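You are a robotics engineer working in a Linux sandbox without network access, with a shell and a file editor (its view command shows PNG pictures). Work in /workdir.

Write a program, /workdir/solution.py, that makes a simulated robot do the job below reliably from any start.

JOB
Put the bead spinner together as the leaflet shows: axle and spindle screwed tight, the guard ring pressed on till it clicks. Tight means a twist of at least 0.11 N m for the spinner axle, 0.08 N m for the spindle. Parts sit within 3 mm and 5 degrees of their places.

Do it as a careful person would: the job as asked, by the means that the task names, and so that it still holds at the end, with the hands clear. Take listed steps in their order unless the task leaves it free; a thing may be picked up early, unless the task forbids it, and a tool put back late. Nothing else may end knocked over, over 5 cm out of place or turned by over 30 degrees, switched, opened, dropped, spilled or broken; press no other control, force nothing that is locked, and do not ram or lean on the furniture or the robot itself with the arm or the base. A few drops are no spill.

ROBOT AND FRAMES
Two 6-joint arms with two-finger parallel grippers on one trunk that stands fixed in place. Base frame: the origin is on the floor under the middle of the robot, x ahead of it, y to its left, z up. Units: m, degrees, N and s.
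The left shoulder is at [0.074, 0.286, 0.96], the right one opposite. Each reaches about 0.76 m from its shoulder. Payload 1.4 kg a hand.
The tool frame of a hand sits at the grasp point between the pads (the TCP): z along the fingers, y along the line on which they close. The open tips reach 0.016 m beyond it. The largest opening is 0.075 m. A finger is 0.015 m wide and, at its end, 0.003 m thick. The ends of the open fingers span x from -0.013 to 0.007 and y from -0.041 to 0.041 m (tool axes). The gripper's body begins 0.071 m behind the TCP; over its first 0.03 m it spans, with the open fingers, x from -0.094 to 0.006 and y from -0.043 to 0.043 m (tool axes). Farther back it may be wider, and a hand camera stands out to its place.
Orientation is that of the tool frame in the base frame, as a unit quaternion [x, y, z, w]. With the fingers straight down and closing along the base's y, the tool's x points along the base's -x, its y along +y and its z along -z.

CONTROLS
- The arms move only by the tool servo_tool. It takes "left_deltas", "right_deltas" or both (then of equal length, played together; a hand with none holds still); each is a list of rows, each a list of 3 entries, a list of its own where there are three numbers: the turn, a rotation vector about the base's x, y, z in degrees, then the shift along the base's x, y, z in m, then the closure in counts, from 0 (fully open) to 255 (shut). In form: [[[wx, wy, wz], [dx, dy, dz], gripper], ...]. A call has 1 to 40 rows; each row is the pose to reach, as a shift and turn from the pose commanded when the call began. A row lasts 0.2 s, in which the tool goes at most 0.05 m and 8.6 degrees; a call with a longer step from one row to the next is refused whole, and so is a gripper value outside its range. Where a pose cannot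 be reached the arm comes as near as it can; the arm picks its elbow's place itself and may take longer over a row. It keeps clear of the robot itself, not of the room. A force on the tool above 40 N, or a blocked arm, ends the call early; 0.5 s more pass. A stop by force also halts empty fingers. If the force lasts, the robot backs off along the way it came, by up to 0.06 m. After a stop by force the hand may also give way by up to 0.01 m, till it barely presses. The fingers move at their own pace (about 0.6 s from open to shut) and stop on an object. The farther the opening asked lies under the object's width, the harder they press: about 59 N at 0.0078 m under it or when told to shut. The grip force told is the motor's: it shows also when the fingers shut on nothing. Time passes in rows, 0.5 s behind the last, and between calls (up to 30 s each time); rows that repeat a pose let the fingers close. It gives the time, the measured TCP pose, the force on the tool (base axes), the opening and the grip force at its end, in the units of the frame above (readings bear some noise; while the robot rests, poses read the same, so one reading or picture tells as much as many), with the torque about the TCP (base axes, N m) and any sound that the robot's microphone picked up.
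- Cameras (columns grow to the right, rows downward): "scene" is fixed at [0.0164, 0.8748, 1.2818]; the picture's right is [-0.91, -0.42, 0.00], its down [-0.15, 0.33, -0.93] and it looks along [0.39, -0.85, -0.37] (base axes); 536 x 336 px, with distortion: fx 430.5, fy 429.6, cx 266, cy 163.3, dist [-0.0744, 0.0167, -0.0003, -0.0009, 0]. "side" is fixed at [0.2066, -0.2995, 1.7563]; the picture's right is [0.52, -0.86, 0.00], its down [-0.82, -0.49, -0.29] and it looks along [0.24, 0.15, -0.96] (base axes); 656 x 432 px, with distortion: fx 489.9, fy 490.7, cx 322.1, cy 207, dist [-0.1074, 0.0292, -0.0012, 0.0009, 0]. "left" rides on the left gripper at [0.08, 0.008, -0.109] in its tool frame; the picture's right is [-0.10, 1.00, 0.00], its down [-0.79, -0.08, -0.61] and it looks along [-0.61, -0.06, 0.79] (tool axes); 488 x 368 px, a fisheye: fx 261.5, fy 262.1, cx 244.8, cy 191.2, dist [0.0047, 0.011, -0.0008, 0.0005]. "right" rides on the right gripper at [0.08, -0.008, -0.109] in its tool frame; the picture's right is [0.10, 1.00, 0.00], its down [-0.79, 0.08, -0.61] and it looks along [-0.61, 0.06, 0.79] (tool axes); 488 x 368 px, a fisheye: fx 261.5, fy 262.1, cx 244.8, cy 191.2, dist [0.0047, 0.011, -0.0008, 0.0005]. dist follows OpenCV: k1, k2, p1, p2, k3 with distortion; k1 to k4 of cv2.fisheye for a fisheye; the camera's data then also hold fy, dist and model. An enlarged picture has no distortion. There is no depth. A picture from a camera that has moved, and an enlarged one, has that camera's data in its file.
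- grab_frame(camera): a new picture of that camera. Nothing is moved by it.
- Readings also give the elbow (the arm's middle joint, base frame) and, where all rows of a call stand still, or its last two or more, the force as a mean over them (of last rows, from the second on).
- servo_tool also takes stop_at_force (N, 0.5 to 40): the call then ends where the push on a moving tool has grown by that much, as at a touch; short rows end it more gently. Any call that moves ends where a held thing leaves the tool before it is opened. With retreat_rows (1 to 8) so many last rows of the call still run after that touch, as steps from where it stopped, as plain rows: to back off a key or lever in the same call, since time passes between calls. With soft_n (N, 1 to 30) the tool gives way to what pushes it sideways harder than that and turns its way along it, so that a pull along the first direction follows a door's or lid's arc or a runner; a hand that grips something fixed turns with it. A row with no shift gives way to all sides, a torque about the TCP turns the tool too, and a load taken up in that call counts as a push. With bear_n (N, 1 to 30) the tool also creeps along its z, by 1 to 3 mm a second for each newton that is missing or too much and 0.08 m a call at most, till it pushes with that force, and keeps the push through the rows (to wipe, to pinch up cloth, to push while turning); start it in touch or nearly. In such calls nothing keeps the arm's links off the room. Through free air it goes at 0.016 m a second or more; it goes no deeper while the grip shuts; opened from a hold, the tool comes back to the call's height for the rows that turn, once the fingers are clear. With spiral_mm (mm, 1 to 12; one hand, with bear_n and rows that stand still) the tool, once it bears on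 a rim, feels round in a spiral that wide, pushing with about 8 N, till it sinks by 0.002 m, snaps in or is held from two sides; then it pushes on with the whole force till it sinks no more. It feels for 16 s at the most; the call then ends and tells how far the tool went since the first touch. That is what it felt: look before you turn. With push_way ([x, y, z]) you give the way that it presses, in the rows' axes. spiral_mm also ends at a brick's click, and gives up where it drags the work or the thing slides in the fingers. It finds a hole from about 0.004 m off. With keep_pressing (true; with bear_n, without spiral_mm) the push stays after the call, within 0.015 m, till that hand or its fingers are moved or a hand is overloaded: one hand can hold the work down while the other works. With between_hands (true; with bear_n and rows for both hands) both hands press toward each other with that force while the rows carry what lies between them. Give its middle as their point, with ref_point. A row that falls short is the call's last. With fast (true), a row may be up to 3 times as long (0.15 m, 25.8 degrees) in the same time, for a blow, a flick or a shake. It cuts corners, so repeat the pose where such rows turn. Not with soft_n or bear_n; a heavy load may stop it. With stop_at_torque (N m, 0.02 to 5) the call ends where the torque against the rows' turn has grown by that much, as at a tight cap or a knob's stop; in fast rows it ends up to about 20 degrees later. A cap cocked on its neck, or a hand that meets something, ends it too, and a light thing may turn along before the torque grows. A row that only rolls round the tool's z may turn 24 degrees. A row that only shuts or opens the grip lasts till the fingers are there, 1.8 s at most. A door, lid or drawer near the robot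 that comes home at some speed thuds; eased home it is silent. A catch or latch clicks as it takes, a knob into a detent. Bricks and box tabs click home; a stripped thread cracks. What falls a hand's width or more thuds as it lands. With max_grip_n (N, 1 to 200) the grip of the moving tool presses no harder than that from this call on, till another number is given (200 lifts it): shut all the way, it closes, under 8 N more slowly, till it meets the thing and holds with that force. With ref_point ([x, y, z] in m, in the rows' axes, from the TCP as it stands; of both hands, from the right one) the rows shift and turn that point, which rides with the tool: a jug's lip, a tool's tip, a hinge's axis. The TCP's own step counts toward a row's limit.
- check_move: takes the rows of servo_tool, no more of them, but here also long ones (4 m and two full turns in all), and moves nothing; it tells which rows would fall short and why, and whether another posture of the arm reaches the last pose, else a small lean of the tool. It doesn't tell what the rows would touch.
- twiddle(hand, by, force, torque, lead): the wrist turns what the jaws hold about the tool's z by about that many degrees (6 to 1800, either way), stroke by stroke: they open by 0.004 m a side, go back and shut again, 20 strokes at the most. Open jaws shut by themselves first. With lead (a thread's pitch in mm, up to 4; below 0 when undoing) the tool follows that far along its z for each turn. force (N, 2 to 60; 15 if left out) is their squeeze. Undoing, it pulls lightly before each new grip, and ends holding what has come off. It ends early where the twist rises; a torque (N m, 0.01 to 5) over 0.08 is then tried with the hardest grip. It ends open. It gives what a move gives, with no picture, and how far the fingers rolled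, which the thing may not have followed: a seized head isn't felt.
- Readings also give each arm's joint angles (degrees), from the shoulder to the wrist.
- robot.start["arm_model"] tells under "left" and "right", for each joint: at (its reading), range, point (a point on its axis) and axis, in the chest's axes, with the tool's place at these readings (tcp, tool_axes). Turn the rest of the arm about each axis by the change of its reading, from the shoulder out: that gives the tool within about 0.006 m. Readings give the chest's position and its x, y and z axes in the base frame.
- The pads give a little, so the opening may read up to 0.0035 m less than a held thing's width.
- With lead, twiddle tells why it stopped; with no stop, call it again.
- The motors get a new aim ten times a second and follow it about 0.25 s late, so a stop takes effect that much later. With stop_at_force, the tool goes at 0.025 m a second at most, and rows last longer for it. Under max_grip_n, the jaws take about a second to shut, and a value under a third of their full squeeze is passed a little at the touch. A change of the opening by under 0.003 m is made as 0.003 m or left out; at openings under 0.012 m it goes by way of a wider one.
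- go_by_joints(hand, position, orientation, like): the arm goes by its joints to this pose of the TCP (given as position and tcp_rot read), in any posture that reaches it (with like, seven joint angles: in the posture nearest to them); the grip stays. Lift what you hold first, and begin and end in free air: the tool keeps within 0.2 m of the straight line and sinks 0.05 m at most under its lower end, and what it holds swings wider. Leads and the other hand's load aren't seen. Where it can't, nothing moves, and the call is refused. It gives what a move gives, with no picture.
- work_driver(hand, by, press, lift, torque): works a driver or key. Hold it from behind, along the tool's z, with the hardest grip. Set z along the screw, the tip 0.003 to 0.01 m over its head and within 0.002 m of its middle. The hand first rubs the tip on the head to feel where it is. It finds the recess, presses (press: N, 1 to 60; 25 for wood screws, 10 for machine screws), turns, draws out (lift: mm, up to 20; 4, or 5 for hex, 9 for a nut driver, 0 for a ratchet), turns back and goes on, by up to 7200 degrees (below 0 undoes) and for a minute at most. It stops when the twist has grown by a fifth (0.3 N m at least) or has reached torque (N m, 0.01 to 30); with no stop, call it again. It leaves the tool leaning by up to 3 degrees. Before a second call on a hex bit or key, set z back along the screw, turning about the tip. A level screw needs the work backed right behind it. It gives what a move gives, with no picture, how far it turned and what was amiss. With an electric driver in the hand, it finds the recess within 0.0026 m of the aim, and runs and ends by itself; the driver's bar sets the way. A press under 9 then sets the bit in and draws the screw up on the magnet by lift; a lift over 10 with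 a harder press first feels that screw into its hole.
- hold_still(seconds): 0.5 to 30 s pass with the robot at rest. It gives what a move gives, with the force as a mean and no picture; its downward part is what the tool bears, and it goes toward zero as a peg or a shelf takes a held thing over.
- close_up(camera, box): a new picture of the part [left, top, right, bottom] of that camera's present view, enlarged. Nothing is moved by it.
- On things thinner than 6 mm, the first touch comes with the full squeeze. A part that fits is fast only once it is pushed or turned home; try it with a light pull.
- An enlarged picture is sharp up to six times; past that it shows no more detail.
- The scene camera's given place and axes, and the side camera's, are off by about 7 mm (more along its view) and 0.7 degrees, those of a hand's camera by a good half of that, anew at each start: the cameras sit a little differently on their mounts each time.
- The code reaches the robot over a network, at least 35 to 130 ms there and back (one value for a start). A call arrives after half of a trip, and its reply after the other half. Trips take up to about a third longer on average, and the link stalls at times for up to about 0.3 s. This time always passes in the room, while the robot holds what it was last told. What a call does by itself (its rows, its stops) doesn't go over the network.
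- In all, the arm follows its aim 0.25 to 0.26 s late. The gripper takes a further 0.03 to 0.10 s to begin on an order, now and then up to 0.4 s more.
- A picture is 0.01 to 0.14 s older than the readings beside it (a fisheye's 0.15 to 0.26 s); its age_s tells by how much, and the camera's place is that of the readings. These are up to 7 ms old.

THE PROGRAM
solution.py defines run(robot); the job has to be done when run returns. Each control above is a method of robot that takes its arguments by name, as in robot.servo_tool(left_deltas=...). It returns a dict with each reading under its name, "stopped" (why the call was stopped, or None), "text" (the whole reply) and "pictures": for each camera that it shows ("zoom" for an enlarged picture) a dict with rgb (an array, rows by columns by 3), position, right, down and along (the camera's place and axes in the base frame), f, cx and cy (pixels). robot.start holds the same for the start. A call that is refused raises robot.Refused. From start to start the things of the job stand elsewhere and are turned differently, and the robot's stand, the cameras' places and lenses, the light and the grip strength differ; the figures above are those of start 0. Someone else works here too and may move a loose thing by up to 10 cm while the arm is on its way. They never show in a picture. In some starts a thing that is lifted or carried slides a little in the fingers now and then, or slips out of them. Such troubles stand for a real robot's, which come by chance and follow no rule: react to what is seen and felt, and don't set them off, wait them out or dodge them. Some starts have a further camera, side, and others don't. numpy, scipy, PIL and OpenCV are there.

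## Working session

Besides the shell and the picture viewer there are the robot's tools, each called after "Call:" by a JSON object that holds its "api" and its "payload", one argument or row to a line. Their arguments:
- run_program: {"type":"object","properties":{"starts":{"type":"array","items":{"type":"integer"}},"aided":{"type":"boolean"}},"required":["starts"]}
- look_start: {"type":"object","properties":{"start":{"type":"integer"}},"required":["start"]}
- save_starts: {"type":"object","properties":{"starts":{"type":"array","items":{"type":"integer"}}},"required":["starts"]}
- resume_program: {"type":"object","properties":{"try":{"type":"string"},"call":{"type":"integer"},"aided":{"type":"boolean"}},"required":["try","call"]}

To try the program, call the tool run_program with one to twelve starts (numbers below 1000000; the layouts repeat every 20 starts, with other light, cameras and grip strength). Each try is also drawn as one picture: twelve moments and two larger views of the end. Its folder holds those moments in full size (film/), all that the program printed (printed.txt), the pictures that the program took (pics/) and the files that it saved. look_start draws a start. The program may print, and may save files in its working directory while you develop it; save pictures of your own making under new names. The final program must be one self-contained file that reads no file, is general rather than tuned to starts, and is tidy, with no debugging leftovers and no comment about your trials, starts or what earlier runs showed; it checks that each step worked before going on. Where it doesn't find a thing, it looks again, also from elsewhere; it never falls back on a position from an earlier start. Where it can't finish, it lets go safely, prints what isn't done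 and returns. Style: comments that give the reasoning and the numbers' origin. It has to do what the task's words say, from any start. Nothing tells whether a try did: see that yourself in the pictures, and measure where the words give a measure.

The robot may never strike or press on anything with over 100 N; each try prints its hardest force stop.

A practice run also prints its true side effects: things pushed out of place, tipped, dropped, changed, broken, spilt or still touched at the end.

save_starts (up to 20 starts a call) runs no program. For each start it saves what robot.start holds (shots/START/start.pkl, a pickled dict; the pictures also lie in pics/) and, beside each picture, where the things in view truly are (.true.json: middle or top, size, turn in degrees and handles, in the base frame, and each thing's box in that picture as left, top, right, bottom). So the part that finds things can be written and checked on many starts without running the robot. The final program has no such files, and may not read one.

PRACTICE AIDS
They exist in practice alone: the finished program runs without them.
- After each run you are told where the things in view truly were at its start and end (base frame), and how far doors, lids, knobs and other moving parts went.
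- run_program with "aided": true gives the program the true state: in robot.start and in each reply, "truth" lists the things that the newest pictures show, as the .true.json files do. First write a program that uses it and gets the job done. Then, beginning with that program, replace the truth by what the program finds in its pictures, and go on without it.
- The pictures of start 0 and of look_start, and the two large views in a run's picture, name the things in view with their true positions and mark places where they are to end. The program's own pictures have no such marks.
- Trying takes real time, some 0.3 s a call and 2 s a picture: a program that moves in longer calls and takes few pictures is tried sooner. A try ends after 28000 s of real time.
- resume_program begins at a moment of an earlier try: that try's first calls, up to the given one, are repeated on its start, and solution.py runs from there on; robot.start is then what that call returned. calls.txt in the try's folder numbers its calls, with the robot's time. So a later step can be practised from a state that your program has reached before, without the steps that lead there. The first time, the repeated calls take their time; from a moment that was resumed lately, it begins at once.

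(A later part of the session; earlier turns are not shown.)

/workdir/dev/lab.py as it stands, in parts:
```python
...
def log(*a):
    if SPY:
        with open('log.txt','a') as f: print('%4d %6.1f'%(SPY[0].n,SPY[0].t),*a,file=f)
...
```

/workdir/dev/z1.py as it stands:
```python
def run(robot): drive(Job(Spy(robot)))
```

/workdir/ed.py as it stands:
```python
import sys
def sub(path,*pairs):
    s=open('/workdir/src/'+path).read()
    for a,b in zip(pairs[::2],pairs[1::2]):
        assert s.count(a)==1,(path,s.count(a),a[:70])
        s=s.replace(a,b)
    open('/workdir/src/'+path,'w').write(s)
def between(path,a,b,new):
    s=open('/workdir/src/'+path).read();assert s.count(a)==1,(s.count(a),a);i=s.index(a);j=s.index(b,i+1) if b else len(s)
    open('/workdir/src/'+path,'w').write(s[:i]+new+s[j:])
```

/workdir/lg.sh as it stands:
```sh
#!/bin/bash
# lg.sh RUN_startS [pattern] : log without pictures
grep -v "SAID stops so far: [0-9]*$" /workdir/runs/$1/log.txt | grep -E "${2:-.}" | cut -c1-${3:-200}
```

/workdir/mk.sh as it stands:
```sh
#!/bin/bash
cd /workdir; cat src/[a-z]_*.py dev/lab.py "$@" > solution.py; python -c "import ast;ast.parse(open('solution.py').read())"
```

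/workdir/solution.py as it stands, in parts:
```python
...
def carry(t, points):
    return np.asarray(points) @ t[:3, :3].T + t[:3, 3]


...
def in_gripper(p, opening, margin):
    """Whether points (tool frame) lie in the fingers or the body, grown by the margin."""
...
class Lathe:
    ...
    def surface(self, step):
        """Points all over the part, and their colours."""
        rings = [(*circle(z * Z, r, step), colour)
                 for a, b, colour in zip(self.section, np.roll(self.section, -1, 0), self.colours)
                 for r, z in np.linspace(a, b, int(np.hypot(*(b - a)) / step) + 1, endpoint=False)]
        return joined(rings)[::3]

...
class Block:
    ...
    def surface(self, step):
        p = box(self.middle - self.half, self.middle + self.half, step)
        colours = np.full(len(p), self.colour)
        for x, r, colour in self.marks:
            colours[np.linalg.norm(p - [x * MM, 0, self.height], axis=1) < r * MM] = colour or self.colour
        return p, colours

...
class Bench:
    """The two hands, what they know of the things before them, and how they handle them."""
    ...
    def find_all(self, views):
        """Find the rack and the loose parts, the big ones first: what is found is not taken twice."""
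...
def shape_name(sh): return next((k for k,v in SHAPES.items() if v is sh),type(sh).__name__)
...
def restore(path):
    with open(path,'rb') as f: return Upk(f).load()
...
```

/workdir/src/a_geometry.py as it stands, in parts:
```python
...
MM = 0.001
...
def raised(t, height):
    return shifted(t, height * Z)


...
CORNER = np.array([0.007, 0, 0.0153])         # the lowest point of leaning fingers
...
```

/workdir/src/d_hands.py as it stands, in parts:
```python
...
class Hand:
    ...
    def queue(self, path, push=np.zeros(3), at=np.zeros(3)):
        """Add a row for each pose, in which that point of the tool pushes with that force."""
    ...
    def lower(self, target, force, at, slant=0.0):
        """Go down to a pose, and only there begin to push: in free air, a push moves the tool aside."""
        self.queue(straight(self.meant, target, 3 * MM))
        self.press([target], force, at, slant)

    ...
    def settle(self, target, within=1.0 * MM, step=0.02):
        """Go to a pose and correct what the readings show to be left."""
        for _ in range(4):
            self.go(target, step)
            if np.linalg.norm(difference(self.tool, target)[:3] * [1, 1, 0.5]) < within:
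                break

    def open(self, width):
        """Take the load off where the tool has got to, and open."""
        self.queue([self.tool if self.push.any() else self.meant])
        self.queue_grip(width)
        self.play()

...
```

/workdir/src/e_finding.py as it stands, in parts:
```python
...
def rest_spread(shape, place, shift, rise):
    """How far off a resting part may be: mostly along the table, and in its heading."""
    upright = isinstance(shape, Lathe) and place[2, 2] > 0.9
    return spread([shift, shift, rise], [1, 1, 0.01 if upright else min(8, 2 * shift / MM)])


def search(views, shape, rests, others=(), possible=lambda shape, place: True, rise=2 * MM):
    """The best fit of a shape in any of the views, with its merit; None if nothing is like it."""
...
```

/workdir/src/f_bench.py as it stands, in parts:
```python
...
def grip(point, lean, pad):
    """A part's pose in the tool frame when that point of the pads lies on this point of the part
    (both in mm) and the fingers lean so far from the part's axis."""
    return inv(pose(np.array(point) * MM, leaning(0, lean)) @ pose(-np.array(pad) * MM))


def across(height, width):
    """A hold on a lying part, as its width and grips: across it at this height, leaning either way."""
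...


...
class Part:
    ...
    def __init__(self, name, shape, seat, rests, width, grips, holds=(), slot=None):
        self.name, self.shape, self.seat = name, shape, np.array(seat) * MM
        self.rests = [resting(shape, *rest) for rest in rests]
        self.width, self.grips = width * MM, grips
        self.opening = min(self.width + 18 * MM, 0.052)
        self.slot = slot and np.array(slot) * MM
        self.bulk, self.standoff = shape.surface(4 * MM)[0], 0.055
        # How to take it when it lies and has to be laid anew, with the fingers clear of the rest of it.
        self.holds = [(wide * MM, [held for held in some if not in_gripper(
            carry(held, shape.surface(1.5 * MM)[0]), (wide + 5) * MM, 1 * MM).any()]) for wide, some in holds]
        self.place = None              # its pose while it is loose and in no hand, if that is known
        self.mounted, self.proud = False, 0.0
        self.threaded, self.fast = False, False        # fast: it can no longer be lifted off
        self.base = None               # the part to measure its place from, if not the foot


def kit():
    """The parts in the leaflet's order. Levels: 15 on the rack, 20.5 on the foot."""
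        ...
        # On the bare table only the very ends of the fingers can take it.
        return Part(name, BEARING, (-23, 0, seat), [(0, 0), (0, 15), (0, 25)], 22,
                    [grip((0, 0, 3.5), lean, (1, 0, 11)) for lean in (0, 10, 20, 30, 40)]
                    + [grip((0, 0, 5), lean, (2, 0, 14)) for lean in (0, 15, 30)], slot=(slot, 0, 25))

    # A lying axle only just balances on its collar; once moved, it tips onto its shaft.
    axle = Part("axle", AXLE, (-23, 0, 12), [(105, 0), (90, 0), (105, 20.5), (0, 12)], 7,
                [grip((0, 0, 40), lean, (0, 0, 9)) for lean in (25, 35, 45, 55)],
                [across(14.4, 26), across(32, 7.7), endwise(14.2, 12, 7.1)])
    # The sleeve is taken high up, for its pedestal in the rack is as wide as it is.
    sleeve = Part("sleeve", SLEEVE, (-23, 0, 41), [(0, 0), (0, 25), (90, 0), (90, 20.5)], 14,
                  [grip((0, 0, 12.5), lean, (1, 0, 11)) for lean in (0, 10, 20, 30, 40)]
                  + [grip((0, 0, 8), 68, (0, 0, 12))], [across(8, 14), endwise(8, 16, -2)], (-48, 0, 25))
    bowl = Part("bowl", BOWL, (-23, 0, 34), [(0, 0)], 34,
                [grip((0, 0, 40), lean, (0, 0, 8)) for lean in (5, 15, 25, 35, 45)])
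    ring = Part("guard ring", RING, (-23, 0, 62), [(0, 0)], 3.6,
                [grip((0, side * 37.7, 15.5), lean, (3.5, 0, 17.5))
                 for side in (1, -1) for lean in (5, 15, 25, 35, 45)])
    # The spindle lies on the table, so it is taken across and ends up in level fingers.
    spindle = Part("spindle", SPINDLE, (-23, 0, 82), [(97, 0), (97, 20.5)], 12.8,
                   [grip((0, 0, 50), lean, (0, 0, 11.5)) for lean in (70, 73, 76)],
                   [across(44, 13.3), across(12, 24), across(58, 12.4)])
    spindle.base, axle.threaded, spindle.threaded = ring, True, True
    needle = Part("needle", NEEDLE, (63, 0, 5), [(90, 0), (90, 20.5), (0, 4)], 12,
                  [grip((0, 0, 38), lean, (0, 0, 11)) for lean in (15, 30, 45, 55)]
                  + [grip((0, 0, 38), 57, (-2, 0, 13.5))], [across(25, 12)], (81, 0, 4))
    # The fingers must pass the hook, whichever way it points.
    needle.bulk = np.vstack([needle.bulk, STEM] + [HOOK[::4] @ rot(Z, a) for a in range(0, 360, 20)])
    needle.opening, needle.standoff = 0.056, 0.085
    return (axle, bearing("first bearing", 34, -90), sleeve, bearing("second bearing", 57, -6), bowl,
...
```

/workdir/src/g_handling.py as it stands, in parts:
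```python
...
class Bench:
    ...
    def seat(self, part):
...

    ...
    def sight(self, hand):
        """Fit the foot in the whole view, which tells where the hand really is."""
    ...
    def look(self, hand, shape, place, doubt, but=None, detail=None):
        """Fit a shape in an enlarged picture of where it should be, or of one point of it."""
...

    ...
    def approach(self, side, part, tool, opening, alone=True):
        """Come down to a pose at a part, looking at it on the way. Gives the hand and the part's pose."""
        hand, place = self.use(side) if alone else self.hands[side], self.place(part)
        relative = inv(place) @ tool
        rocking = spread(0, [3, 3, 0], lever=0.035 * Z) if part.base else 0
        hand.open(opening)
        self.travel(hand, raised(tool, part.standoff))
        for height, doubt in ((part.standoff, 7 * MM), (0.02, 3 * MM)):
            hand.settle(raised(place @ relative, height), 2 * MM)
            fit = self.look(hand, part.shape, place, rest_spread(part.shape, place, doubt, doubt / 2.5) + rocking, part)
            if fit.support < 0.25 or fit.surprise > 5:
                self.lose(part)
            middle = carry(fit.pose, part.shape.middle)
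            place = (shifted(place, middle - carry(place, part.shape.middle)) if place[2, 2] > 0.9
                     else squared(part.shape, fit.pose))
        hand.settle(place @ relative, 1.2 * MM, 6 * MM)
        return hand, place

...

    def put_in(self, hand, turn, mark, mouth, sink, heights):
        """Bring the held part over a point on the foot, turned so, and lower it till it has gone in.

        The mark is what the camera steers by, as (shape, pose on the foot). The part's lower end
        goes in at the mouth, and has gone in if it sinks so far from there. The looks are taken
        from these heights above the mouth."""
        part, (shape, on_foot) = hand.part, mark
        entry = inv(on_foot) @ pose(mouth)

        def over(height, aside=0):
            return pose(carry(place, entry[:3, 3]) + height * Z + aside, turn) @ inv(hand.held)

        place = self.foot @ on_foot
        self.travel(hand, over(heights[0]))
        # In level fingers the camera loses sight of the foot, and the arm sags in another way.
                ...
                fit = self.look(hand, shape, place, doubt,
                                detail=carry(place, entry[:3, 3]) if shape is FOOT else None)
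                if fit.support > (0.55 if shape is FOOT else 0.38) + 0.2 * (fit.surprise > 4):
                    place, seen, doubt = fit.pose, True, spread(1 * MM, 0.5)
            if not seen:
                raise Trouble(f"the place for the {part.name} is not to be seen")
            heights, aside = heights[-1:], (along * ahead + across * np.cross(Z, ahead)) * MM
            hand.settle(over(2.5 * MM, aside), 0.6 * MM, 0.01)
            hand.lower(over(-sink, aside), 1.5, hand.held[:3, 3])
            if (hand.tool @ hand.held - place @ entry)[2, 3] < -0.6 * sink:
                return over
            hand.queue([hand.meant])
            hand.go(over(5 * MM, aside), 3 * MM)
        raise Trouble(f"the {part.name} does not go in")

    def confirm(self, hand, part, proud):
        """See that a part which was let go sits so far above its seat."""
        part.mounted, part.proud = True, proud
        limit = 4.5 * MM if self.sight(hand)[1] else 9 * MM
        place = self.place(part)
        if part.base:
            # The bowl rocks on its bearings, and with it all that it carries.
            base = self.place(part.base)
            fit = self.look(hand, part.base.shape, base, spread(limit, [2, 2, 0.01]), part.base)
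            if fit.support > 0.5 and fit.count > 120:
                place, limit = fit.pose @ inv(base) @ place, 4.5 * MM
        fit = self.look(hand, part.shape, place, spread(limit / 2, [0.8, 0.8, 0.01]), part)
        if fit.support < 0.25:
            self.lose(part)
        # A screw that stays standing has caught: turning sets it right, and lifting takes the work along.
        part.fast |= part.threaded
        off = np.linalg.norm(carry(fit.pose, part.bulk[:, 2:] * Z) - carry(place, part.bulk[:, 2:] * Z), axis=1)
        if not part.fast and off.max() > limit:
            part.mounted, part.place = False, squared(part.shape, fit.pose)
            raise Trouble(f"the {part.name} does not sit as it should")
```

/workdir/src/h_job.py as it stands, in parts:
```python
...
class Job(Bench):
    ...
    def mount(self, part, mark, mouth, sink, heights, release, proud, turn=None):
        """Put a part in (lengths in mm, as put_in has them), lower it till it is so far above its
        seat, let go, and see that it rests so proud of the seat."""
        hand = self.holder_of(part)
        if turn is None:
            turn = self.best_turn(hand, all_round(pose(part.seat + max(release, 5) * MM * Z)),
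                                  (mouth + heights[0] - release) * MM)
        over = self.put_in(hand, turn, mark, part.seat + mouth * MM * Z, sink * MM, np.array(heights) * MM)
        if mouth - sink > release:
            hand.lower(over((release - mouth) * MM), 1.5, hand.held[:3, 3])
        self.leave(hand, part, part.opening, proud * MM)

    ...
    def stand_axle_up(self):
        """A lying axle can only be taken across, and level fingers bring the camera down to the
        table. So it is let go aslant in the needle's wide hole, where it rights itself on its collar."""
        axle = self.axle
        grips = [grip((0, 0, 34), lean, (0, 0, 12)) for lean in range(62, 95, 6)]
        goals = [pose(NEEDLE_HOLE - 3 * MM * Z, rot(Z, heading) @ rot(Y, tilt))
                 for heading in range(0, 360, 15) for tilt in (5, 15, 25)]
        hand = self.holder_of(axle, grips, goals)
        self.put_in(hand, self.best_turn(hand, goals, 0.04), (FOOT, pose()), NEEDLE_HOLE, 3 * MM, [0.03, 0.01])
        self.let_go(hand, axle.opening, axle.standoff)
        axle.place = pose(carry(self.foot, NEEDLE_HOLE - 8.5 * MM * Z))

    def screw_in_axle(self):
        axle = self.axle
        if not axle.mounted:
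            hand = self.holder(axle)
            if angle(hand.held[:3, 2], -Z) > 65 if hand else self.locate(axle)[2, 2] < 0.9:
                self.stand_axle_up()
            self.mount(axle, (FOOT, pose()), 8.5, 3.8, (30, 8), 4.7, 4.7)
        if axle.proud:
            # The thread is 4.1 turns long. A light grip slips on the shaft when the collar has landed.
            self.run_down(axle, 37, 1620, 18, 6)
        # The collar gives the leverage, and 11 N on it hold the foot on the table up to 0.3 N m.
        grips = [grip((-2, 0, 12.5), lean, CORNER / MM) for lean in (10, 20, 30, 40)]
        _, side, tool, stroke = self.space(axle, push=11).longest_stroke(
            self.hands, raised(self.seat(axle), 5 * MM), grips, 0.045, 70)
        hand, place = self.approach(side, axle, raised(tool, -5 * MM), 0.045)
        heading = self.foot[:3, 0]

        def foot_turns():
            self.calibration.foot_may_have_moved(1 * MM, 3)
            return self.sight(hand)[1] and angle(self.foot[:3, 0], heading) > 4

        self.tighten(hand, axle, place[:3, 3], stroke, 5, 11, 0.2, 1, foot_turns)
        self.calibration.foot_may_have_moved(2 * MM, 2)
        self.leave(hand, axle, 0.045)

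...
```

View /workdir/v/c.png

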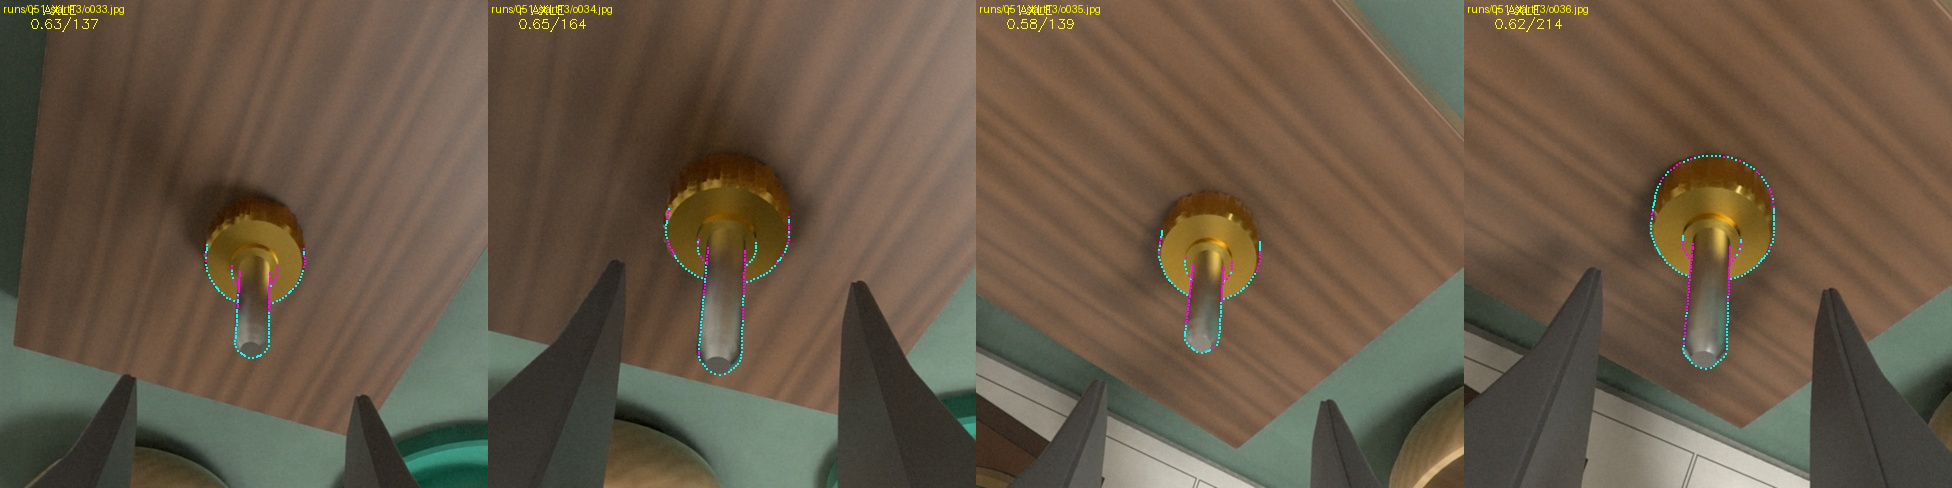

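```bash
cd /workdir; cp -r src src_old4; cat > /tmp/e1.py <<'EOF'
exec(open('/workdir/ed.py').read())
sub('g_handling.py',
'''        for height, doubt in ((part.standoff, 7 * MM), (0.02, 3 * MM)):
            hand.settle(raised(place @ relative, height), 2 * MM)
            fit = self.look(hand, part.shape, place, rest_spread(part.shape, place, doubt, doubt / 2.5) + rocking, part)
''','''        doubts = 7 * MM, 3 * MM
        # The wide foot tells its distance much better than the axle that stands on it.
        if part is self.axle and part.mounted and self.sight(hand)[1]:
            place, doubts = self.place(part), (2 * MM, 2 * MM)
        for height, doubt in zip((part.standoff, 0.02), doubts):
            hand.settle(raised(place @ relative, height), 2 * MM)
            fit = self.look(hand, part.shape, place, rest_spread(part.shape, place, doubt, doubt / 2.5) + rocking, part)
''',
'''    def put_in(self, hand, turn, mark, mouth, sink, heights):
        """Bring the held part over a point on the foot, turned so, and lower it till it has gone in.

        The mark is what the camera steers by, as (shape, pose on the foot). The part's lower end
        goes in at the mouth, and has gone in if it sinks so far from there. The looks are taken
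        from these heights above the mouth."""
''','''    def put_in(self, hand, turn, mark, mouth, depths, heights):
        """Bring the held part over a point on the foot, turned so, and lower it till it has gone in.

        The mark is what the camera steers by, as (shape, pose on the foot). The part's lower end
        goes in at the mouth, and must then sink to each of the depths in turn. The looks are taken
        from these heights above the mouth."""
''',
'''            hand.lower(over(-sink, aside), 1.5, hand.held[:3, 3])
            if (hand.tool @ hand.held - place @ entry)[2, 3] < -0.6 * sink:
                return over
            hand.queue([hand.meant])
''','''            for depth in depths:
                hand.lower(over(-depth, aside), 1.5, hand.held[:3, 3])
                if (hand.tool @ hand.held - place @ entry)[2, 3] > -0.6 * depth:
                    break
            else:
                return
            hand.queue([hand.meant])
''')
sub('h_job.py',
'''        """Put a part in (lengths in mm, as put_in has them), lower it till it is so far above its
        seat, let go, and see that it rests so proud of the seat."""
''','''        """Put a part in at a mouth so far above its seat, first by the sink and then in steps till it
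        is at the height for its release; let go, and see that it rests so proud of the seat (all in mm)."""
''',
'''        over = self.put_in(hand, turn, mark, part.seat + mouth * MM * Z, sink * MM, np.array(heights) * MM)
        if mouth - sink > release:
            hand.lower(over((release - mouth) * MM), 1.5, hand.held[:3, 3])
''','''        depths = np.linspace(sink, mouth - release, int((mouth - release - sink) / 8 + 1.9))
        self.put_in(hand, turn, mark, part.seat + mouth * MM * Z, depths * MM, np.array(heights) * MM)
''',
'''NEEDLE_HOLE, 3 * MM, [0.03, 0.01])''','''NEEDLE_HOLE, [3 * MM], [0.03, 0.01])''',
'''        grips = [grip((-2, 0, 12.5), lean, CORNER / MM) for lean in (10, 20, 30, 40)]
''','''        grips = [grip((lean / 15 - 5.5, 0, 12.5), lean, CORNER / MM) for lean in (10, 20, 30, 40)]
''')
EOF
python /tmp/e1.py; python - <<'EOF'
import numpy as np
for m,s,r in ((8.5,3.8,4.7),(32.2,5.5,4),(25.2,5.5,4),(9.2,5.5,4),(33,10,0),(6.6,5.6,1),(11,4.5,6.5),(15.5,7,0)):
    print(np.linspace(s,m-r,int((m-r-s)/8+1.9)))
EOF
./lg.sh 051_start13 . 190 | awk '/STEP 5/,/STEP 6/'; ./lg.sh 051_start13 . 190 | awk '/STEP 9/,0'
```

```text
[3.8]
[ 5.5        13.06666667 20.63333333 28.2       ]
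[ 5.5  13.35 21.2 ]
[5.5]
[10.         17.66666667 25.33333333 33.        ]
[5.6]
[4.5]
[ 7.  15.5]
 307  578.2 STEP 5 lay the spindle ready
 309  583.1 INSPECTED spindle [377.9 -51.4 749.9] -117 96 T:pindle [0.381, -0.051] y-176 t97 z0.731
 313  595.1   o072 r SPINDLE 0.95/167 s1.6 [-3.5  6.9 -3.2  0.6 -1.   0.4]
 315  596.7   o073 r SPINDLE 0.93/186 s0.5 [ 0.4  1.5 -0.1 -0.1 -0.1 -0. ]
 319  601.6 AT spindle right hd 62 lean 3 room 38 miss [-0.1 -0.7 -1.1]
 320  603.0 shut right 0.0213
 320  603.0 TROUBLE the fingers missed the spindle [('lay_spindle_ready', 1818), ('lay_ready', 1550), ('lay_anew', 1587), ('take', 1501)]
 325  615.5   o074 l sight 1.00/154 s1.9 [ 1.4 -5.7 -0.5 -0.2 -0.1 -0.5]
 327  619.0   o075 l sight 0.81/108 s2.2 [ 1.7 -1.2 -1.2  0.2  0.   0.3]
 329  621.5   o076 l sight 0.91/76 s1.7 [ 0.3 -0.  -0.5 -0.3  0.1  0.3]
 332  629.5   o077 r sight 0.96/97 s1.8 [-0.7  0.5 -0.2 -0.3 -0.3 -0.3]
 334  633.0   o078 r sight 0.77/133 s1.5 [ 0.5  0.1 -0.5  0.4  0.1  0.2]
 336  637.3   o079 r sight 0.86/50 s2.2 [ 1.2  1.5 -1.3  0.2  0.1  0.1]
 336  637.3 FOUND foot [495.  -70.3] -93 rack [ 444.  -206.6] bowl (519, 102, 769, 0, 0) d ring (386, 63, 752, 0, 0) pindle (378, -52, 749, -115, 96) needle (527, -218, 769, 0, 0)
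 338  654.5 INSPECTED spindle [377.7 -49.1 749.9] -116 96 T:pindle [0.38, -0.051] y-150 t97 z0.733
 343  671.8   o080 l SPINDLE 0.97/164 s2.4 [-2.3 -5.9 -6.  -1.1  0.6  0.3]
 345  673.4   o081 l SPINDLE 0.95/191 s0.3 [ 0.1 -0.6 -0.2 -0.   0.2 -0. ]
 346  675.4 AT spindle left hd -116 lean 3 room 32 miss [ 0.2  0.3 -1. ]
 347  677.2 shut left 0.0118
 351  685.0 press 1 short [-2.1  1.1 -3.6]
 354  688.8 INSPECTED spindle [367.5 -56.9 749.9] -149 96 T:pindle [0.373, -0.053] y131 t97 z0.729
 354  688.8 DUMP 6
 354  688.8 STEP 6 set the bowl on
 570 1186.9 STEP 9 stand the needle in the foot
 572 1192.0   o124 r NEEDLE 0.98/59 s1.8 [ 3.8 -0.8 -3.1  0.1 -1.  -0. ]
 572 1192.0 hookview 76.5 6.7 6.3 hd 10
 574 1196.4   o125 r NEEDLE 0.98/57 s1.7 [-2.   3.8 -2.9  0.3 -0.6  0. ]
 574 1196.4 hookview 193.5 12.9 0.7 hd 60
 574 1196.4 HOOK 194.2 world -165.8 T:needle [0.526, -0.217] y104 t0 z0.744 T:r foot [0.496, -0.067] y-93 t0 z0.74
 574 1196.4 MOVE right lean 30 (1, False, 6)
 578 1204.3   o126 r NEEDLE 0.90/78 s1.0 [ 4.1 -1.1 -1.5 -0.6 -0.3  0. ]
 580 1206.3   o127 r NEEDLE 0.96/114 s0.8 [-0.4 -1.1  0.7 -0.2 -0.2 -0. ]
 582 1209.3 AT needle right hd 9 lean 30 room 73 miss [-0.7 -0.5  1.2]
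 583 1213.4 shut right 0.0106
 588 1223.7   o128 r NEEDLE 0.97/58 s2.1 [ 3.1 -2.9 -3.9  0.2 -1.1  0. ]
 588 1223.7 hookview 283.5 8.0 7.8 hd 11
 590 1227.9   o129 r NEEDLE 1.00/57 s1.6 [-1.6  1.6 -3.   0.5 -0.6 -0. ]
 590 1227.9 hookview 247.5 3.0 -1.0 hd 60
 590 1227.9 HOOK 248.0 world -112.0 T:needle [0.531, -0.223] y154 t0 z0.744 T:r foot [0.496, -0.067] y-93 t0 z0.74
 590 1227.9 MOVE right lean 55 (33, True, np.float64(17.200530511121375))
 595 1238.2   o130 r NEEDLE 0.96/85 s1.3 [ 1.1 -4.7  2.5 -0.6  0.2 -0. ]
 598 1241.2   o131 r NEEDLE 0.93/117 s0.9 [-0.9 -0.9  0.2 -0.7  0.3 -0. ]
 599 1243.2 AT needle right hd -29 lean 55 room 48 miss [ 0.8 -0.5 -1.4]
 600 1246.1 shut right 0.0106
 603 1255.0   o132 r sight 0.99/170 s2.6 [ 0.   1.5 -0.1 -0.2 -0.4 -0.8]
 604 1255.0   o133 r NEEDLE 0.80/131 s1.5 [-0.1  2.  -1.9  2.2 -0.6 -0.1]
 608 1258.5   o134 r FOOT 0.81/203 s3.5 [-2.1  3.7  0.1 -0.2 -0.4  0.1]
 609 1258.5   o135 r NEEDLE 0.89/132 s0.7 [ 0.3 -0.6  0.3 -0.1 -0.4 -0. ]
 612 1261.1   o136 r FOOT 0.82/215 s1.0 [-0.3  0.9  0.3  0.1 -0.  -0. ]
 616 1266.3 press 1.5 short [0.8 0.9 0.3]
 617 1268.1 press 1.5 short [ 1.   0.6 -0.3]
 620 1272.7   o137 r sight 0.99/76 s1.3 [ 0.1  0.9 -0.1 -0.3 -0.1 -0. ]
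 621 1272.7   o138 r NEEDLE 0.99/101 s1.9 [-1.2 -2.9  2.7  0.4 -0.3 -0. ]
 621 1272.7 TROUBLE the needle does not sit as it should [('stand_needle', 1941), ('mount', 1713), ('leave', 1719), ('new', 2082), ('confirm', 1676)]
 624 1278.7   o139 r NEEDLE 1.00/65 s1.0 [-2.4  3.8 -0.7 -0.2  0.9 -0. ]
 624 1278.7 hookview 354.0 14.5 2.1 hd 22
 626 1283.2   o140 r NEEDLE 1.00/63 s1.2 [-0.5 -0.6  2.3 -0.3  0.1 -0. ]
 626 1283.2 hookview 351.0 16.5 7.0 hd 72
 626 1283.2 HOOK 354.2 world -5.8 T:needle [0.499, -0.131] y-96 t0 z0.745 T:r foot [0.496, -0.067] y-93 t0 z0.74
 626 1283.2 MOVE right lean 55 (6, True, np.float64(15.577074426125215))
 631 1292.3   o141 r NEEDLE 0.99/82 s1.6 [ 2.4 -0.9  4.2  0.1 -0.4  0. ]
 633 1294.0   o142 r NEEDLE 0.99/112 s2.0 [-0.2  3.5 -1.8 -0.3 -0.5 -0. ]
 634 1296.1 AT needle right hd 59 lean 55 room 49 miss [0.6 0.3 1.7]
 635 1299.1 shut right 0.011
 638 1302.9   o143 r sight 0.97/188 s0.7 [-1.8  0.9  0.  -0.  -0.1 -0.5]
 639 1302.9   o144 r NEEDLE 0.75/122 s2.1 [ 1.4  4.3 -2.2  3.6 -1.5 -0. ]
 641 1304.6   o145 r FOOT 0.82/199 s2.6 [-1.   2.7  0.5 -0.2 -0.1  0.6]
 642 1304.6   o146 r NEEDLE 0.74/120 s0.2 [-0.  -0.1  0.1  0.1 -0.  -0. ]
 645 1307.3   o147 r FOOT 0.83/208 s0.6 [-0.2  0.5 -0.2  0.1 -0.  -0.1]
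 650 1313.5 press 1.5 short [2.  1.9 2.9]
 652 1315.7   o148 r NEEDLE 0.78/120 s2.0 [-1.3 -0.4  0.5 -0.6 -0.2  0.4]
 655 1317.9   o149 r FOOT 0.72/218 s2.6 [ 1.8 -1.4  0.2  0.2 -0.5 -0.3]
 659 1323.1 press 1.5 short [0.5 0.5 0.4]
 660 1324.8 press 1.5 short [1.5 1.3 1.5]
 663 1329.4   o150 r sight 0.98/89 s0.7 [-0.3  0.3  0.1 -0.2  0.1  0.2]
 664 1329.4   o151 r NEEDLE 0.99/101 s1.5 [-1.1 -1.1  2.8  0.3  0.2  0. ]
 664 1329.4 CONFIRMED needle T:needle [0.499, -0.13] y-92 t0 z0.745 T:r foot [0.496, -0.067] y-93 t0 z0.74
 666 1333.3   o152 r sight 0.97/31 s1.1 [-0.3  0.4  0.1  0.1  0.2  0.5]
 667 1333.3   o153 r NEEDLE 1.00/65 s1.4 [-0.5 -0.1  2.2 -0.5  1.3 -0. ]
 667 1333.3 hookview 90.0 14.3 2.4 hd 21
 669 1338.2   o154 r sight 0.84/109 s0.8 [-0.3  0.1  0.1  0.2  0.   0.1]
 670 1338.2   o155 r NEEDLE 0.98/63 s1.2 [-0.4 -0.9  2.4 -0.5  0.  -0. ]
 670 1338.2 hookview 87.0 16.5 7.0 hd 72
 670 1338.2 HOOK 89.3 world -4.0 T:needle [0.499, -0.13] y-92 t0 z0.745 T:r foot [0.496, -0.067] y-93 t0 z0.74
 670 1338.2 DUMP end
```

```bash
cd /workdir; cat > dev/t25.py <<'EOF'
import glob,re,collections,numpy as np,sys
st=collections.defaultdict(list)
for d in sorted(sum([glob.glob('runs/%s_*'%r) for r in sys.argv[1:]],[])):
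    try: L=[l for l in open(d+'/log.txt') if 'SAID' not in l]
    except: continue
    for i,l in enumerate(L):
        m=re.search(r'CONFIRMED (.*?) T:',l) or re.search(r'TROUBLE the (.*) does not sit',l)
        if m:
            v=re.search(r' ([\d.]+)/\d+ s([\d.]+) \[(.*)\]',L[i-1])
            if v:
                a=np.array(v.group(3).split(),float);st[m.group(1)].append((round(float(np.linalg.norm(a[:3])),1),float(a[2]),float(v.group(1))))
for k,v in st.items():
    v=np.array(v);print(k,len(v),'off',np.sort(v[:,0])[-8:],'z',v[:,1].mean().round(1),v[:,1].std().round(1),'min support',np.sort(v[:,2])[:3])
EOF
python dev/t25.py 045 046 047 048 049 051
```

```text
guard ring 30 off [1.3 1.4 1.5 1.6 1.7 1.8 3.8 4.4] z -0.2 0.8 min support [0.83 0.85 0.85]
spindle 42 off [1.3 1.4 1.6 1.6 1.7 1.8 2.  2.8] z 0.7 0.3 min support [0.84 0.86 0.88]
needle 15 off [2.8 3.  3.2 3.2 3.2 3.3 3.4 4.1] z 2.0 1.1 min support [0.93 0.97 0.97]
axle 48 off [1.8 2.  2.1 2.1 2.2 2.3 2.3 2.6] z -0.4 0.7 min support [0.45 0.46 0.52]
first bearing 16 off [0.7 0.8 0.8 0.8 1.1 1.1 1.5 2. ] z 0.2 0.3 min support [0.6  0.62 0.63]
sleeve 16 off [1.6 1.8 1.8 1.9 1.9 2.  2.2 2.3] z 1.2 0.5 min support [0.8  0.82 0.82]
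second bearing 16 off [0.7 0.7 0.8 0.8 0.9 1.  1.1 1.2] z 0.1 0.4 min support [0.73 0.73 0.73]
bowl 14 off [1.3 1.4 1.5 1.6 2.1 2.9 3.  3.1] z -0.1 0.7 min support [0.84 0.87 0.87]
```

```bash
cd /workdir; for d in runs/04[5-9]_* runs/051_*; do grep -v SAID $d/log.txt 2>/dev/null | grep -B3 -E "CONFIRMED (guard|bowl)" | awk -v d=$d '/RING|BOWL/{s=$0; sub(/.*\[/,"",s); split(s,a," "); if (a[1]^2+a[2]^2+a[3]^2>6) print d, prev, "\n      ", $0} {prev=$0}' | cut -c1-150; done
```

```text
runs/049_start11  302  616.6   o078 l sight 0.93/45 s2.0 [0.3 0.1 0.1 0.  0.2 0.3] 
        303  616.6   o079 l BOWL 0.93/344 s1.8 [-1.8  1.7  1.5  0.2  1.  -0. ]
runs/049_start5  273  498.2   o074 l sight 0.56/75 s2.3 [-0.2  1.1  0.2 -0.3 -0.  -0.1] 
        274  498.2   o075 l BOWL 0.92/364 s2.2 [-3.1 -0.3  0.3  1.3 -0.3 -0. ]
runs/051_start15  294  556.8   o079 l sight 0.67/58 s1.4 [-0.3  0.5  0.4  0.2 -0.2  0.5] 
        295  556.8   o080 l BOWL 0.93/298 s1.8 [-1.1  2.7  0.6  0.8  0.6  0. ]
runs/051_start15  329  608.3   o089 r sight 0.93/29 s0.7 [ 0.1 -0.1 -0.1 -0.1  0.   0. ] 
        330  608.3   o090 r RING 0.87/332 s2.0 [-0.5  4.3  0.6  0.3 -0.   0. ]
runs/051_start15  354  637.8   o093 r sight 0.97/132 s2.5 [ 0.7  0.5 -0.3 -0.   0.1  0. ] 
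        355  637.8   o094 r RING 0.92/418 s2.0 [-1.4 -0.8 -3.4 -0.4  0.7 -0. ]
```

```bash
cd /workdir; cat > /tmp/e2.py <<'EOF'
exec(open('/workdir/ed.py').read())
sub('g_handling.py',
'''        off = np.linalg.norm(carry(fit.pose, part.bulk[:, 2:] * Z) - carry(place, part.bulk[:, 2:] * Z), axis=1)
        if not part.fast and off.max() > limit:
''','''        # One that is caught on its way stands too high; to the sides, the picture is less sure.
        off = carry(fit.pose, part.bulk[:, 2:] * Z) - carry(place, part.bulk[:, 2:] * Z)
        if not part.fast and np.linalg.norm(off * [0.5, 0.5, 1], axis=1).max() > limit:
''')
sub('f_bench.py',
'''        self.holds = [(wide * MM, [held for held in some if not in_gripper(
            carry(held, shape.surface(1.5 * MM)[0]), (wide + 5) * MM, 1 * MM).any()]) for wide, some in holds]
''','''        self.holds = [(wide * MM, [held for held in some if not any(
            in_gripper(carry(held, shape.surface(1.5 * MM)[0]) + slip * X, (wide + 5) * MM, 1 * MM).any()
            for slip in (-4 * MM, 4 * MM))]) for wide, some in holds]
''',
'across(32, 7.7)','across(36, 7.7)','[across(44, 13.3), across(12, 24), across(58, 12.4)]','[across(48, 13), across(12, 24), across(60, 12.3)]')
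EOF
python /tmp/e2.py; ./mk.sh dev/z1.py; python - <<'EOF'
exec(open('/workdir/solution.py').read())
for p in kit(): print(p.name,[(round(w*1e3,1),len(g)) for w,g in p.holds])
EOF
cat dev/t24.py; (timeout 500 python dev/t24.py axle 1 25 | tail -8 &  timeout 500 python dev/t24.py spindle 1 25 | tail -8; wait)
```

```text
axle [(26.0, 18), (7.7, 9), (12.0, 2)]
first bearing []
sleeve [(14.0, 18), (16.0, 2)]
second bearing []
bowl []
guard ring []
spindle [(13.0, 14), (24.0, 18), (12.3, 16)]
needle [(12.0, 18)]
exec(open('/workdir/dev/t15.py').read().split("if __name__")[0])
which=sys.argv[1];rng=np.random.default_rng(int(sys.argv[2]));N=int(sys.argv[3])
paths=sorted(glob.glob('runs/04[79]_start*/job_1.pkl'))
for n in range(N):
    path=paths[rng.integers(len(paths))];j=load(path);out=[];t0=time.time()
    part=getattr(j,which);sp=j.space(part);old=carry(part.place,part.shape.middle)
    if which=='spindle':
        for p in j.parts[:6]: p.mounted=True
        sp=j.space(part)
    while True:
        a=rng.uniform(0,360);h=rng.uniform(0,360);d=rng.uniform(.05,.1);last=None
        for s in np.arange(0,d,0.001):
            pl=pose((old+s*rot(Z,a)@X)*[1,1,0],rot(Z,h))@part.rests[0]
            if sp.distance(carry(pl,part.bulk))<2*MM: break
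            last=pl
        if last is not None and carry(last,part.bulk)[:,0].min()>j.front and (s<d-0.002 or rng.random()<0.3): break
    part.place=last;gap=sp.distance(carry(last,part.bulk))
    try:
        if which=='axle': j.stand_axle_up()
        else: j.fetch(part)
    except Trouble as e: out.append('!!!! '+str(e));save(j,'/tmp/bad_%s_%s_%d.pkl'%(which,sys.argv[2],n))
    print(n,path[5:-10],np.int32(mm(carry(last,part.shape.middle)))[:2],int(h),'gap %.0f'%(gap*1e3),' | '.join(out),round(time.time()-t0),flush=True)
17 049_start10 [ 334 -216] 44 gap 3 take r 44/3 rel99 w13/27 | lay [ 319 -214] h104 | take r 104/21 rel75 w12/30 5
18 049_start4 [ 482 -286] 177 gap 20 take r -2/7 rel89 w13/27 | lay [ 419 -305] h-104 | take r -104/21 rel75 w12/30 4
19 047_start2 [283 -67] 6 gap 2 take l -173/7 rel89 w13/27 | lay [279 -94] h104 | take r 104/21 rel75 w12/30 5
20 047_start6 [ 420 -334] 305 gap 2 take r -54/13 rel109 w13/27 | lay [ 299 -214] h104 | take r 104/21 rel75 w12/30 4
21 049_start9 [393 -36] 226 gap 2 take r 46/7 rel89 w13/27 | lay [400 -17] h149 | take r 149/21 rel75 w12/30 4
22 049_start9 [396  -9] 160 gap 3 take r 160/21 rel75 w12/30 1
23 049_start5 [ 409 -176] 55 gap 26 take r 55/3 rel99 w13/27 | lay [ 399 -214] h104 | take r 104/21 rel75 w12/30 4
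24 049_start4 [ 394 -278] 69 gap 2 take r 69/3 rel99 w13/27 | lay [ 419 -285] h-104 | take r -104/21 rel75 w12/30 4
17 049_start11 [294 -48] 123 gap 2 take r 123/19 rel85 w7/25 | put 7/60 tilt25 2
18 049_start8 [ 570 -212] 87 gap 30 take r 84/17 rel119 w26/40 | lay [ 423 -305] h74 | take r 74/19 rel85 w7/25 | put -1/60 tilt25 4
19 047_start2 [ 327 -259] 274 gap 3 take r -85/5 rel99 w26/40 | lay [ 304 -306] h14 | take r 14/19 rel85 w7/25 | put 1/60 tilt25 6
20 049_start5 [ 400 -166] 151 gap 2 take r -28/5 rel99 w26/40 | lay [ 436 -225] h104 | take r 104/19 rel85 w7/25 | put -14/60 tilt25 5
21 047_start12 [ 428 -164] 161 gap 6 take r 67/33 rel90 w12/26 | lay [ 410 -286] h89 | take r 89/19 rel85 w7/25 | put -18/60 tilt25 6
22 047_start1 [388  35] 113 gap 3 take l -66/5 rel99 w26/40 | lay [408  18] h-134 | take l -134/19 rel85 w7/25 | put -25/60 tilt25 5
23 047_start2 [ 253 -271] 27 gap 24 take r 27/5 rel99 w26/40 | lay [ 244 -293] h-14 | take r -14/19 rel85 w7/25 | put 1/60 tilt25 5
24 047_start3 [ 376 -183] 102 gap 2 take r 8/33 rel90 w12/26 | lay [ 343 -202] h119 | take r 119/19 rel85 w7/25 | put -25/60 tilt25 6
```

```bash
cd /workdir; cat > dev/t26.py <<'EOF'
import sys,glob
exec(open('/workdir/solution.py').read())
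np.set_printoptions(precision=2,suppress=True)
for path in sys.argv[1:]:
    try: d=restore(path)
    except Exception as e: print(path,'ERR',e);continue
    j=d['job'];out=[]
    fresh={p.name:p for p in kit()}
    for p in j.parts: p.holds=fresh[p.name].holds
    _s=search;_f=Bench.find_in_rack
    def search(views,shape,*a,**k):
        f=_s(views,shape,*a,**k)
        if f: out.append('%s %.2f/%.2f/%d'%(shape_name(shape)[:4],f.merit,f.support,f.count))
        else: out.append(shape_name(shape)+' none')
        return f
    j.find_all(d['views']);search=_s
    print(path[5:-4],' | '.join(out),flush=True)
EOF
(python dev/t26.py runs/051_start14/survey*.pkl runs/047_*/survey*.pkl & python dev/t26.py runs/049_*/survey*.pkl runs/051_start{9,13,15,16,18}/survey*.pkl; wait) 2>&1 | sort
```

```text
Still running in the background as job /tmp/bash_jobs.1000/84a79a9e143e (pid 10962).
```

```bash
cat /tmp/bash_jobs.1000/84a79a9e143e/stdout; ps aux | grep t26 | head; uptime
```

```text
agent    10993  0.0  0.0   4320  2688 ?        S    06:57   0:00 grep t26
 06:57:40 up 11:23,  0 users,  load average: 1.03, 1.64, 1.40
```

```bash
cat /tmp/bash_jobs.1000/84a79a9e143e/stdout
```

```text
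047_start1/survey2 RACK 0.81/1.00/38 | AXLE 0.67/0.75/53 | BOWL 0.79/0.84/113 | RING 0.76/0.82/157 | SPIN 0.87/0.95/43
047_start12/survey2 RACK 0.86/0.93/60 | AXLE 0.64/0.66/50 | BOWL 0.87/0.84/143 | RING 0.74/0.75/159 | SPIN 0.87/1.00/51
047_start2/survey2 RACK 0.83/0.97/90 | AXLE 0.64/0.62/45 | BOWL 0.75/0.83/89 | RING 0.75/0.79/149 | SPIN 0.84/0.97/38
047_start3/survey2 RACK 0.89/0.97/98 | AXLE 0.62/0.62/48 | BOWL 0.80/0.87/99 | RING 0.76/0.81/168 | SPIN 0.85/1.00/41
047_start4/survey2 RACK 0.87/0.96/48 | AXLE 0.75/0.86/42 | BOWL 0.80/0.89/103 | RING 0.77/0.83/152 | SPIN 0.84/0.92/38
047_start4/survey3 RACK 0.91/0.96/54 | BOWL 0.83/0.89/120 | RING 0.77/0.81/152 | SPIN 0.87/1.00/38
047_start4/survey4 RACK 0.87/0.93/40 | BOWL 0.76/0.79/109 | RING 0.74/0.77/156 | SPIN 0.83/0.97/38
047_start4/survey5 RACK 0.86/0.94/33 | BOWL 0.77/0.83/99 | RING 0.77/0.82/153 | SPIN 0.88/1.00/38
047_start4/survey6 RACK 0.90/0.94/53 | BOWL 0.82/0.89/128 | RING 0.76/0.81/153 | SPIN 0.89/1.00/40
047_start4/survey7 RACK 0.88/0.93/40 | BOWL 0.78/0.89/108 | RING 0.76/0.81/155 | SPIN 0.87/0.98/44
047_start6/survey2 RACK 0.88/0.98/106 | AXLE 0.64/0.71/63 | BOWL 0.92/0.94/135 | RING 0.78/0.81/160 | SPIN 0.84/0.97/32
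049_start10/survey2 RACK 0.86/0.97/106 | AXLE 0.69/0.77/61 | BOWL 0.88/0.87/125 | RING 0.76/0.83/157 | SPIN 0.87/0.95/39
049_start10/survey3 RACK 0.87/0.99/100 | AXLE 0.39/0.41/34 | BOWL 0.78/0.90/126 | RING 0.74/0.77/150 | SPIN 0.84/1.00/43 | BEAR 0.28/0.23/48
049_start10/survey4 RACK 0.86/0.97/98 | AXLE 0.32/0.26/27 | BOWL 0.90/0.91/127 | RING 0.77/0.82/164 | SPIN 0.89/0.97/40
049_start10/survey5 RACK 0.85/0.97/96 | AXLE 0.56/0.75/28 | BOWL 0.80/0.83/123 | RING 0.76/0.82/157 | SPIN 0.89/0.98/44
049_start10/survey6 RACK 0.87/0.99/100 | AXLE 0.39/0.42/36 | BOWL 0.77/0.89/126 | RING 0.75/0.78/152 | SPIN 0.85/0.88/41
049_start10/survey7 RACK 0.86/0.97/100 | AXLE 0.35/0.31/26 | BOWL 0.89/0.89/124 | RING 0.77/0.83/162 | SPIN 0.88/0.97/35
049_start10/survey8 RACK 0.85/0.97/96 | AXLE 0.34/0.30/43 | BOWL 0.86/0.84/124 | RING 0.77/0.83/157 | SPIN 0.90/1.00/44
049_start10/survey9 RACK 0.86/0.99/100 | AXLE 0.38/0.37/57 | BOWL 0.88/0.86/127 | RING 0.72/0.74/152 | SPIN 0.84/0.86/43
049_start11/survey2 RACK 0.81/0.97/106 | AXLE 0.68/0.74/61 | BOWL 0.86/0.84/123 | RING 0.77/0.82/170 | SPIN 0.87/0.90/42
049_start4/survey2 RACK 0.86/0.96/48 | AXLE 0.78/0.93/42 | BOWL 0.77/0.85/102 | RING 0.75/0.78/154 | SPIN 0.87/1.00/38
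049_start4/survey3 RACK 0.86/0.96/80 | AXLE 0.65/0.75/51 | BOWL 0.82/0.91/127 | RING 0.77/0.83/155 | SPIN 0.87/1.00/35
049_start5/survey2 RACK 0.77/0.97/104 | AXLE 0.60/0.60/48 | BOWL 0.82/0.81/128 | RING 0.75/0.80/138 | SPIN 0.83/0.97/38
049_start8/survey2 RACK 0.86/0.96/50 | AXLE 0.68/0.76/41 | BOWL 0.80/0.78/112 | RING 0.73/0.78/158 | SPIN 0.90/1.00/48
049_start8/survey3 RACK 0.87/0.97/95 | AXLE 0.66/0.68/56 | BOWL 0.81/0.79/113 | RING 0.78/0.84/153 | SPIN 0.88/1.00/46
049_start8/survey4 RACK 0.86/1.00/39 | AXLE 0.70/0.77/48 | BOWL 0.79/0.81/114 | RING 0.72/0.74/163 | SPIN 0.89/0.98/43
049_start9/survey2 RACK 0.84/1.00/34 | AXLE 0.76/0.92/59 | BOWL 0.81/0.84/117 | RING 0.76/0.79/170 | SPIN 0.85/0.95/43
049_start9/survey3 RACK 0.93/0.98/92
051_start13/survey2 RACK 0.78/0.95/61 | AXLE 0.75/0.78/50 | BOWL 0.86/0.85/124 | RING 0.76/0.87/161 | SPIN 0.87/1.00/42
051_start13/survey3 RACK 0.81/0.97/102 | BOWL 0.80/0.82/123 | RING 0.76/0.80/148 | SPIN 0.87/1.00/46
051_start14/survey2 RACK 0.85/0.97/104 | AXLE 0.70/0.76/55 | BOWL 0.77/0.68/109 | RING 0.75/0.82/163 | SPIN 0.86/1.00/45
051_start14/survey3 RACK 0.89/0.97/92 | BOWL 0.52/0.55/44 | RING 0.75/0.79/155 | SPIN 0.87/0.93/46
051_start14/survey4 RACK 0.90/0.97/104 | BOWL 0.44/0.39/126 | RING 0.74/0.79/166 | SPIN 0.90/0.98/47
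051_start14/survey5 RACK 0.90/0.97/104 | BOWL 0.45/0.41/41 | RING 0.76/0.82/160 | SPIN 0.88/1.00/46
051_start14/survey6 RACK 0.91/1.00/98 | BOWL 0.48/0.48/66 | RING 0.76/0.81/154 | SPIN 0.90/1.00/46 | NEED 0.66/0.62/32
051_start14/survey7 RACK 0.90/0.97/102 | BOWL 0.44/0.43/103 | RING 0.75/0.83/145 | SPIN 0.88/1.00/46
051_start15/survey2 RACK 0.77/0.97/61 | AXLE 0.65/0.69/52 | BOWL 0.82/0.85/135 | RING 0.74/0.81/159 | SPIN 0.88/0.98/44
051_start16/survey2 RACK 0.84/0.99/95 | AXLE 0.66/0.67/52 | BOWL 0.82/0.80/129 | RING 0.73/0.76/135 | SPIN 0.87/1.00/39
051_start18/survey2 RACK 0.82/0.95/63 | AXLE 0.69/0.78/41 | BOWL 0.82/0.76/131 | RING 0.76/0.78/146 | SPIN 0.87/1.00/45
051_start9/survey2 RACK 0.85/0.93/57 | AXLE 0.77/0.94/50 | BOWL 0.82/0.84/120 | RING 0.76/0.79/170 | SPIN 0.87/1.00/43
```

```bash
cd /workdir; ./lg.sh 051_start14 . 250 | head -20; grep -h TROUBLE runs/04[5-9]_*/log.txt runs/05*/log.txt | sed 's/^ *[0-9]* *[0-9.]* //; s/\[.*//' | sort | uniq -c | sort -rn
```

```text
   0    0.0 DUMP 0
   0    0.0 STEP 0 find the parts
   3    5.3 TROUBLE the left arm cannot reach there [('survey', 1414), ('travel', 1311)]
   5    8.6   o000 l sight 0.70/74 s2.1 [-13.7   8.9   0.7   0.2  -0.3   1.3]
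   7   13.1   o001 l sight 0.84/129 s2.1 [ 2.7 -0.5 -1.5 -0.5  0.5 -0.9]
   9   18.4   o002 l sight 0.89/130 s2.0 [-3.4  0.7 -0.5 -0.2 -0.6  0.2]
  11   20.9   o003 l sight 0.78/103 s1.2 [-0.2  1.7  0.4 -0.1 -0.1  0. ]
  14   30.6   o004 r sight 0.81/89 s1.8 [ 3.3  3.9 -0.1 -0.   0.2 -0.1]
  16   34.4   o005 r sight 0.72/160 s1.1 [ 0.  -0.3 -0.   0.3  0.1  0. ]
  18   38.9   o006 r sight 0.62/147 s0.8 [ 0.3  0.4 -0.2  0.1 -0.1 -0.3]
  18   38.9 FOUND foot [508.4 -90.4] -91 rack [ 459.3 -278.7] axle (358, -26, 753, 86, 89) earing (371, -272, 768, 0, 0) sleeve (411, -275, 773, 0, 0) earing (453, -275, 768, 0, 0) bowl (516, 124, 769, 0, 0) d ring (377, 94, 752, 0, 0) pindle (389, -
  18   38.9 DUMP 1
  18   38.9 STEP 1 screw the axle in
  20   71.6 INSPECTED axle [360.6 -24.3 753. ] 87 89 T:r axle [0.364, -0.023] y105 t90 z0.74
  24   79.9   o007 r AXLE 0.74/205 s1.4 [-3.6  3.1  3.2  0.4 -0.   0.6]
  26   81.7   o008 r AXLE 0.77/216 s0.3 [ 0.2  0.4  0.2 -0.   0.  -0. ]
  27   83.9 AT axle right hd 87 lean 4 room 35 miss [ 0.2 -0.1  1.2]
  28   86.0 shut right 0.0065
  30   88.4   o009 r AXLE 0.86/147 s1.9 [-1.5 -0.5  0.1 -0.3  0.1 -0.3]
  32   93.9   o010 r sight 0.87/345 s0.9 [ 0.3  0.6  0.  -0.1  0.1 -0.3]
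      7 TROUBLE the fingers missed the spindle 
      7 TROUBLE the axle is not where it should be 
      6 TROUBLE the hands have no room to tighten the spindle 
      6 TROUBLE no arm has room at the axle 
      5 TROUBLE the place for the spindle is not to be seen 
      5 TROUBLE the bowl is not where it should be 
      2 TROUBLE stopped in row 9 (right hand): the held thing left the tool; the commanded pose is now the measured one 
      1 TROUBLE the needle does not sit as it should 
      1 TROUBLE the left arm cannot reach there 
      1 TROUBLE the fingers missed the axle 
      1 TROUBLE the axle is not to be seen 
      1 TROUBLE stopped in row 8 (right hand): the held thing left the tool; the commanded pose is now the measured one 
      1 TROUBLE stopped in row 7 (right hand): the held thing left the tool; the commanded pose is now the measured one 
      1 TROUBLE stopped in row 6 (right hand): the force on the tool passed its limit at 40 N (the readings are from after the stop); the commanded pose is now the measured one 
      1 TROUBLE stopped in row 6 (right hand): the arm was blocked; the commanded pose is now the measured one 
      1 TROUBLE stopped in row 2 (right hand): the held thing left the tool; the commanded pose is now the measured one 
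      1 TROUBLE stopped in row 2 (right hand): the arm was blocked (hand on something outside); the commanded pose is now the measured one 
```

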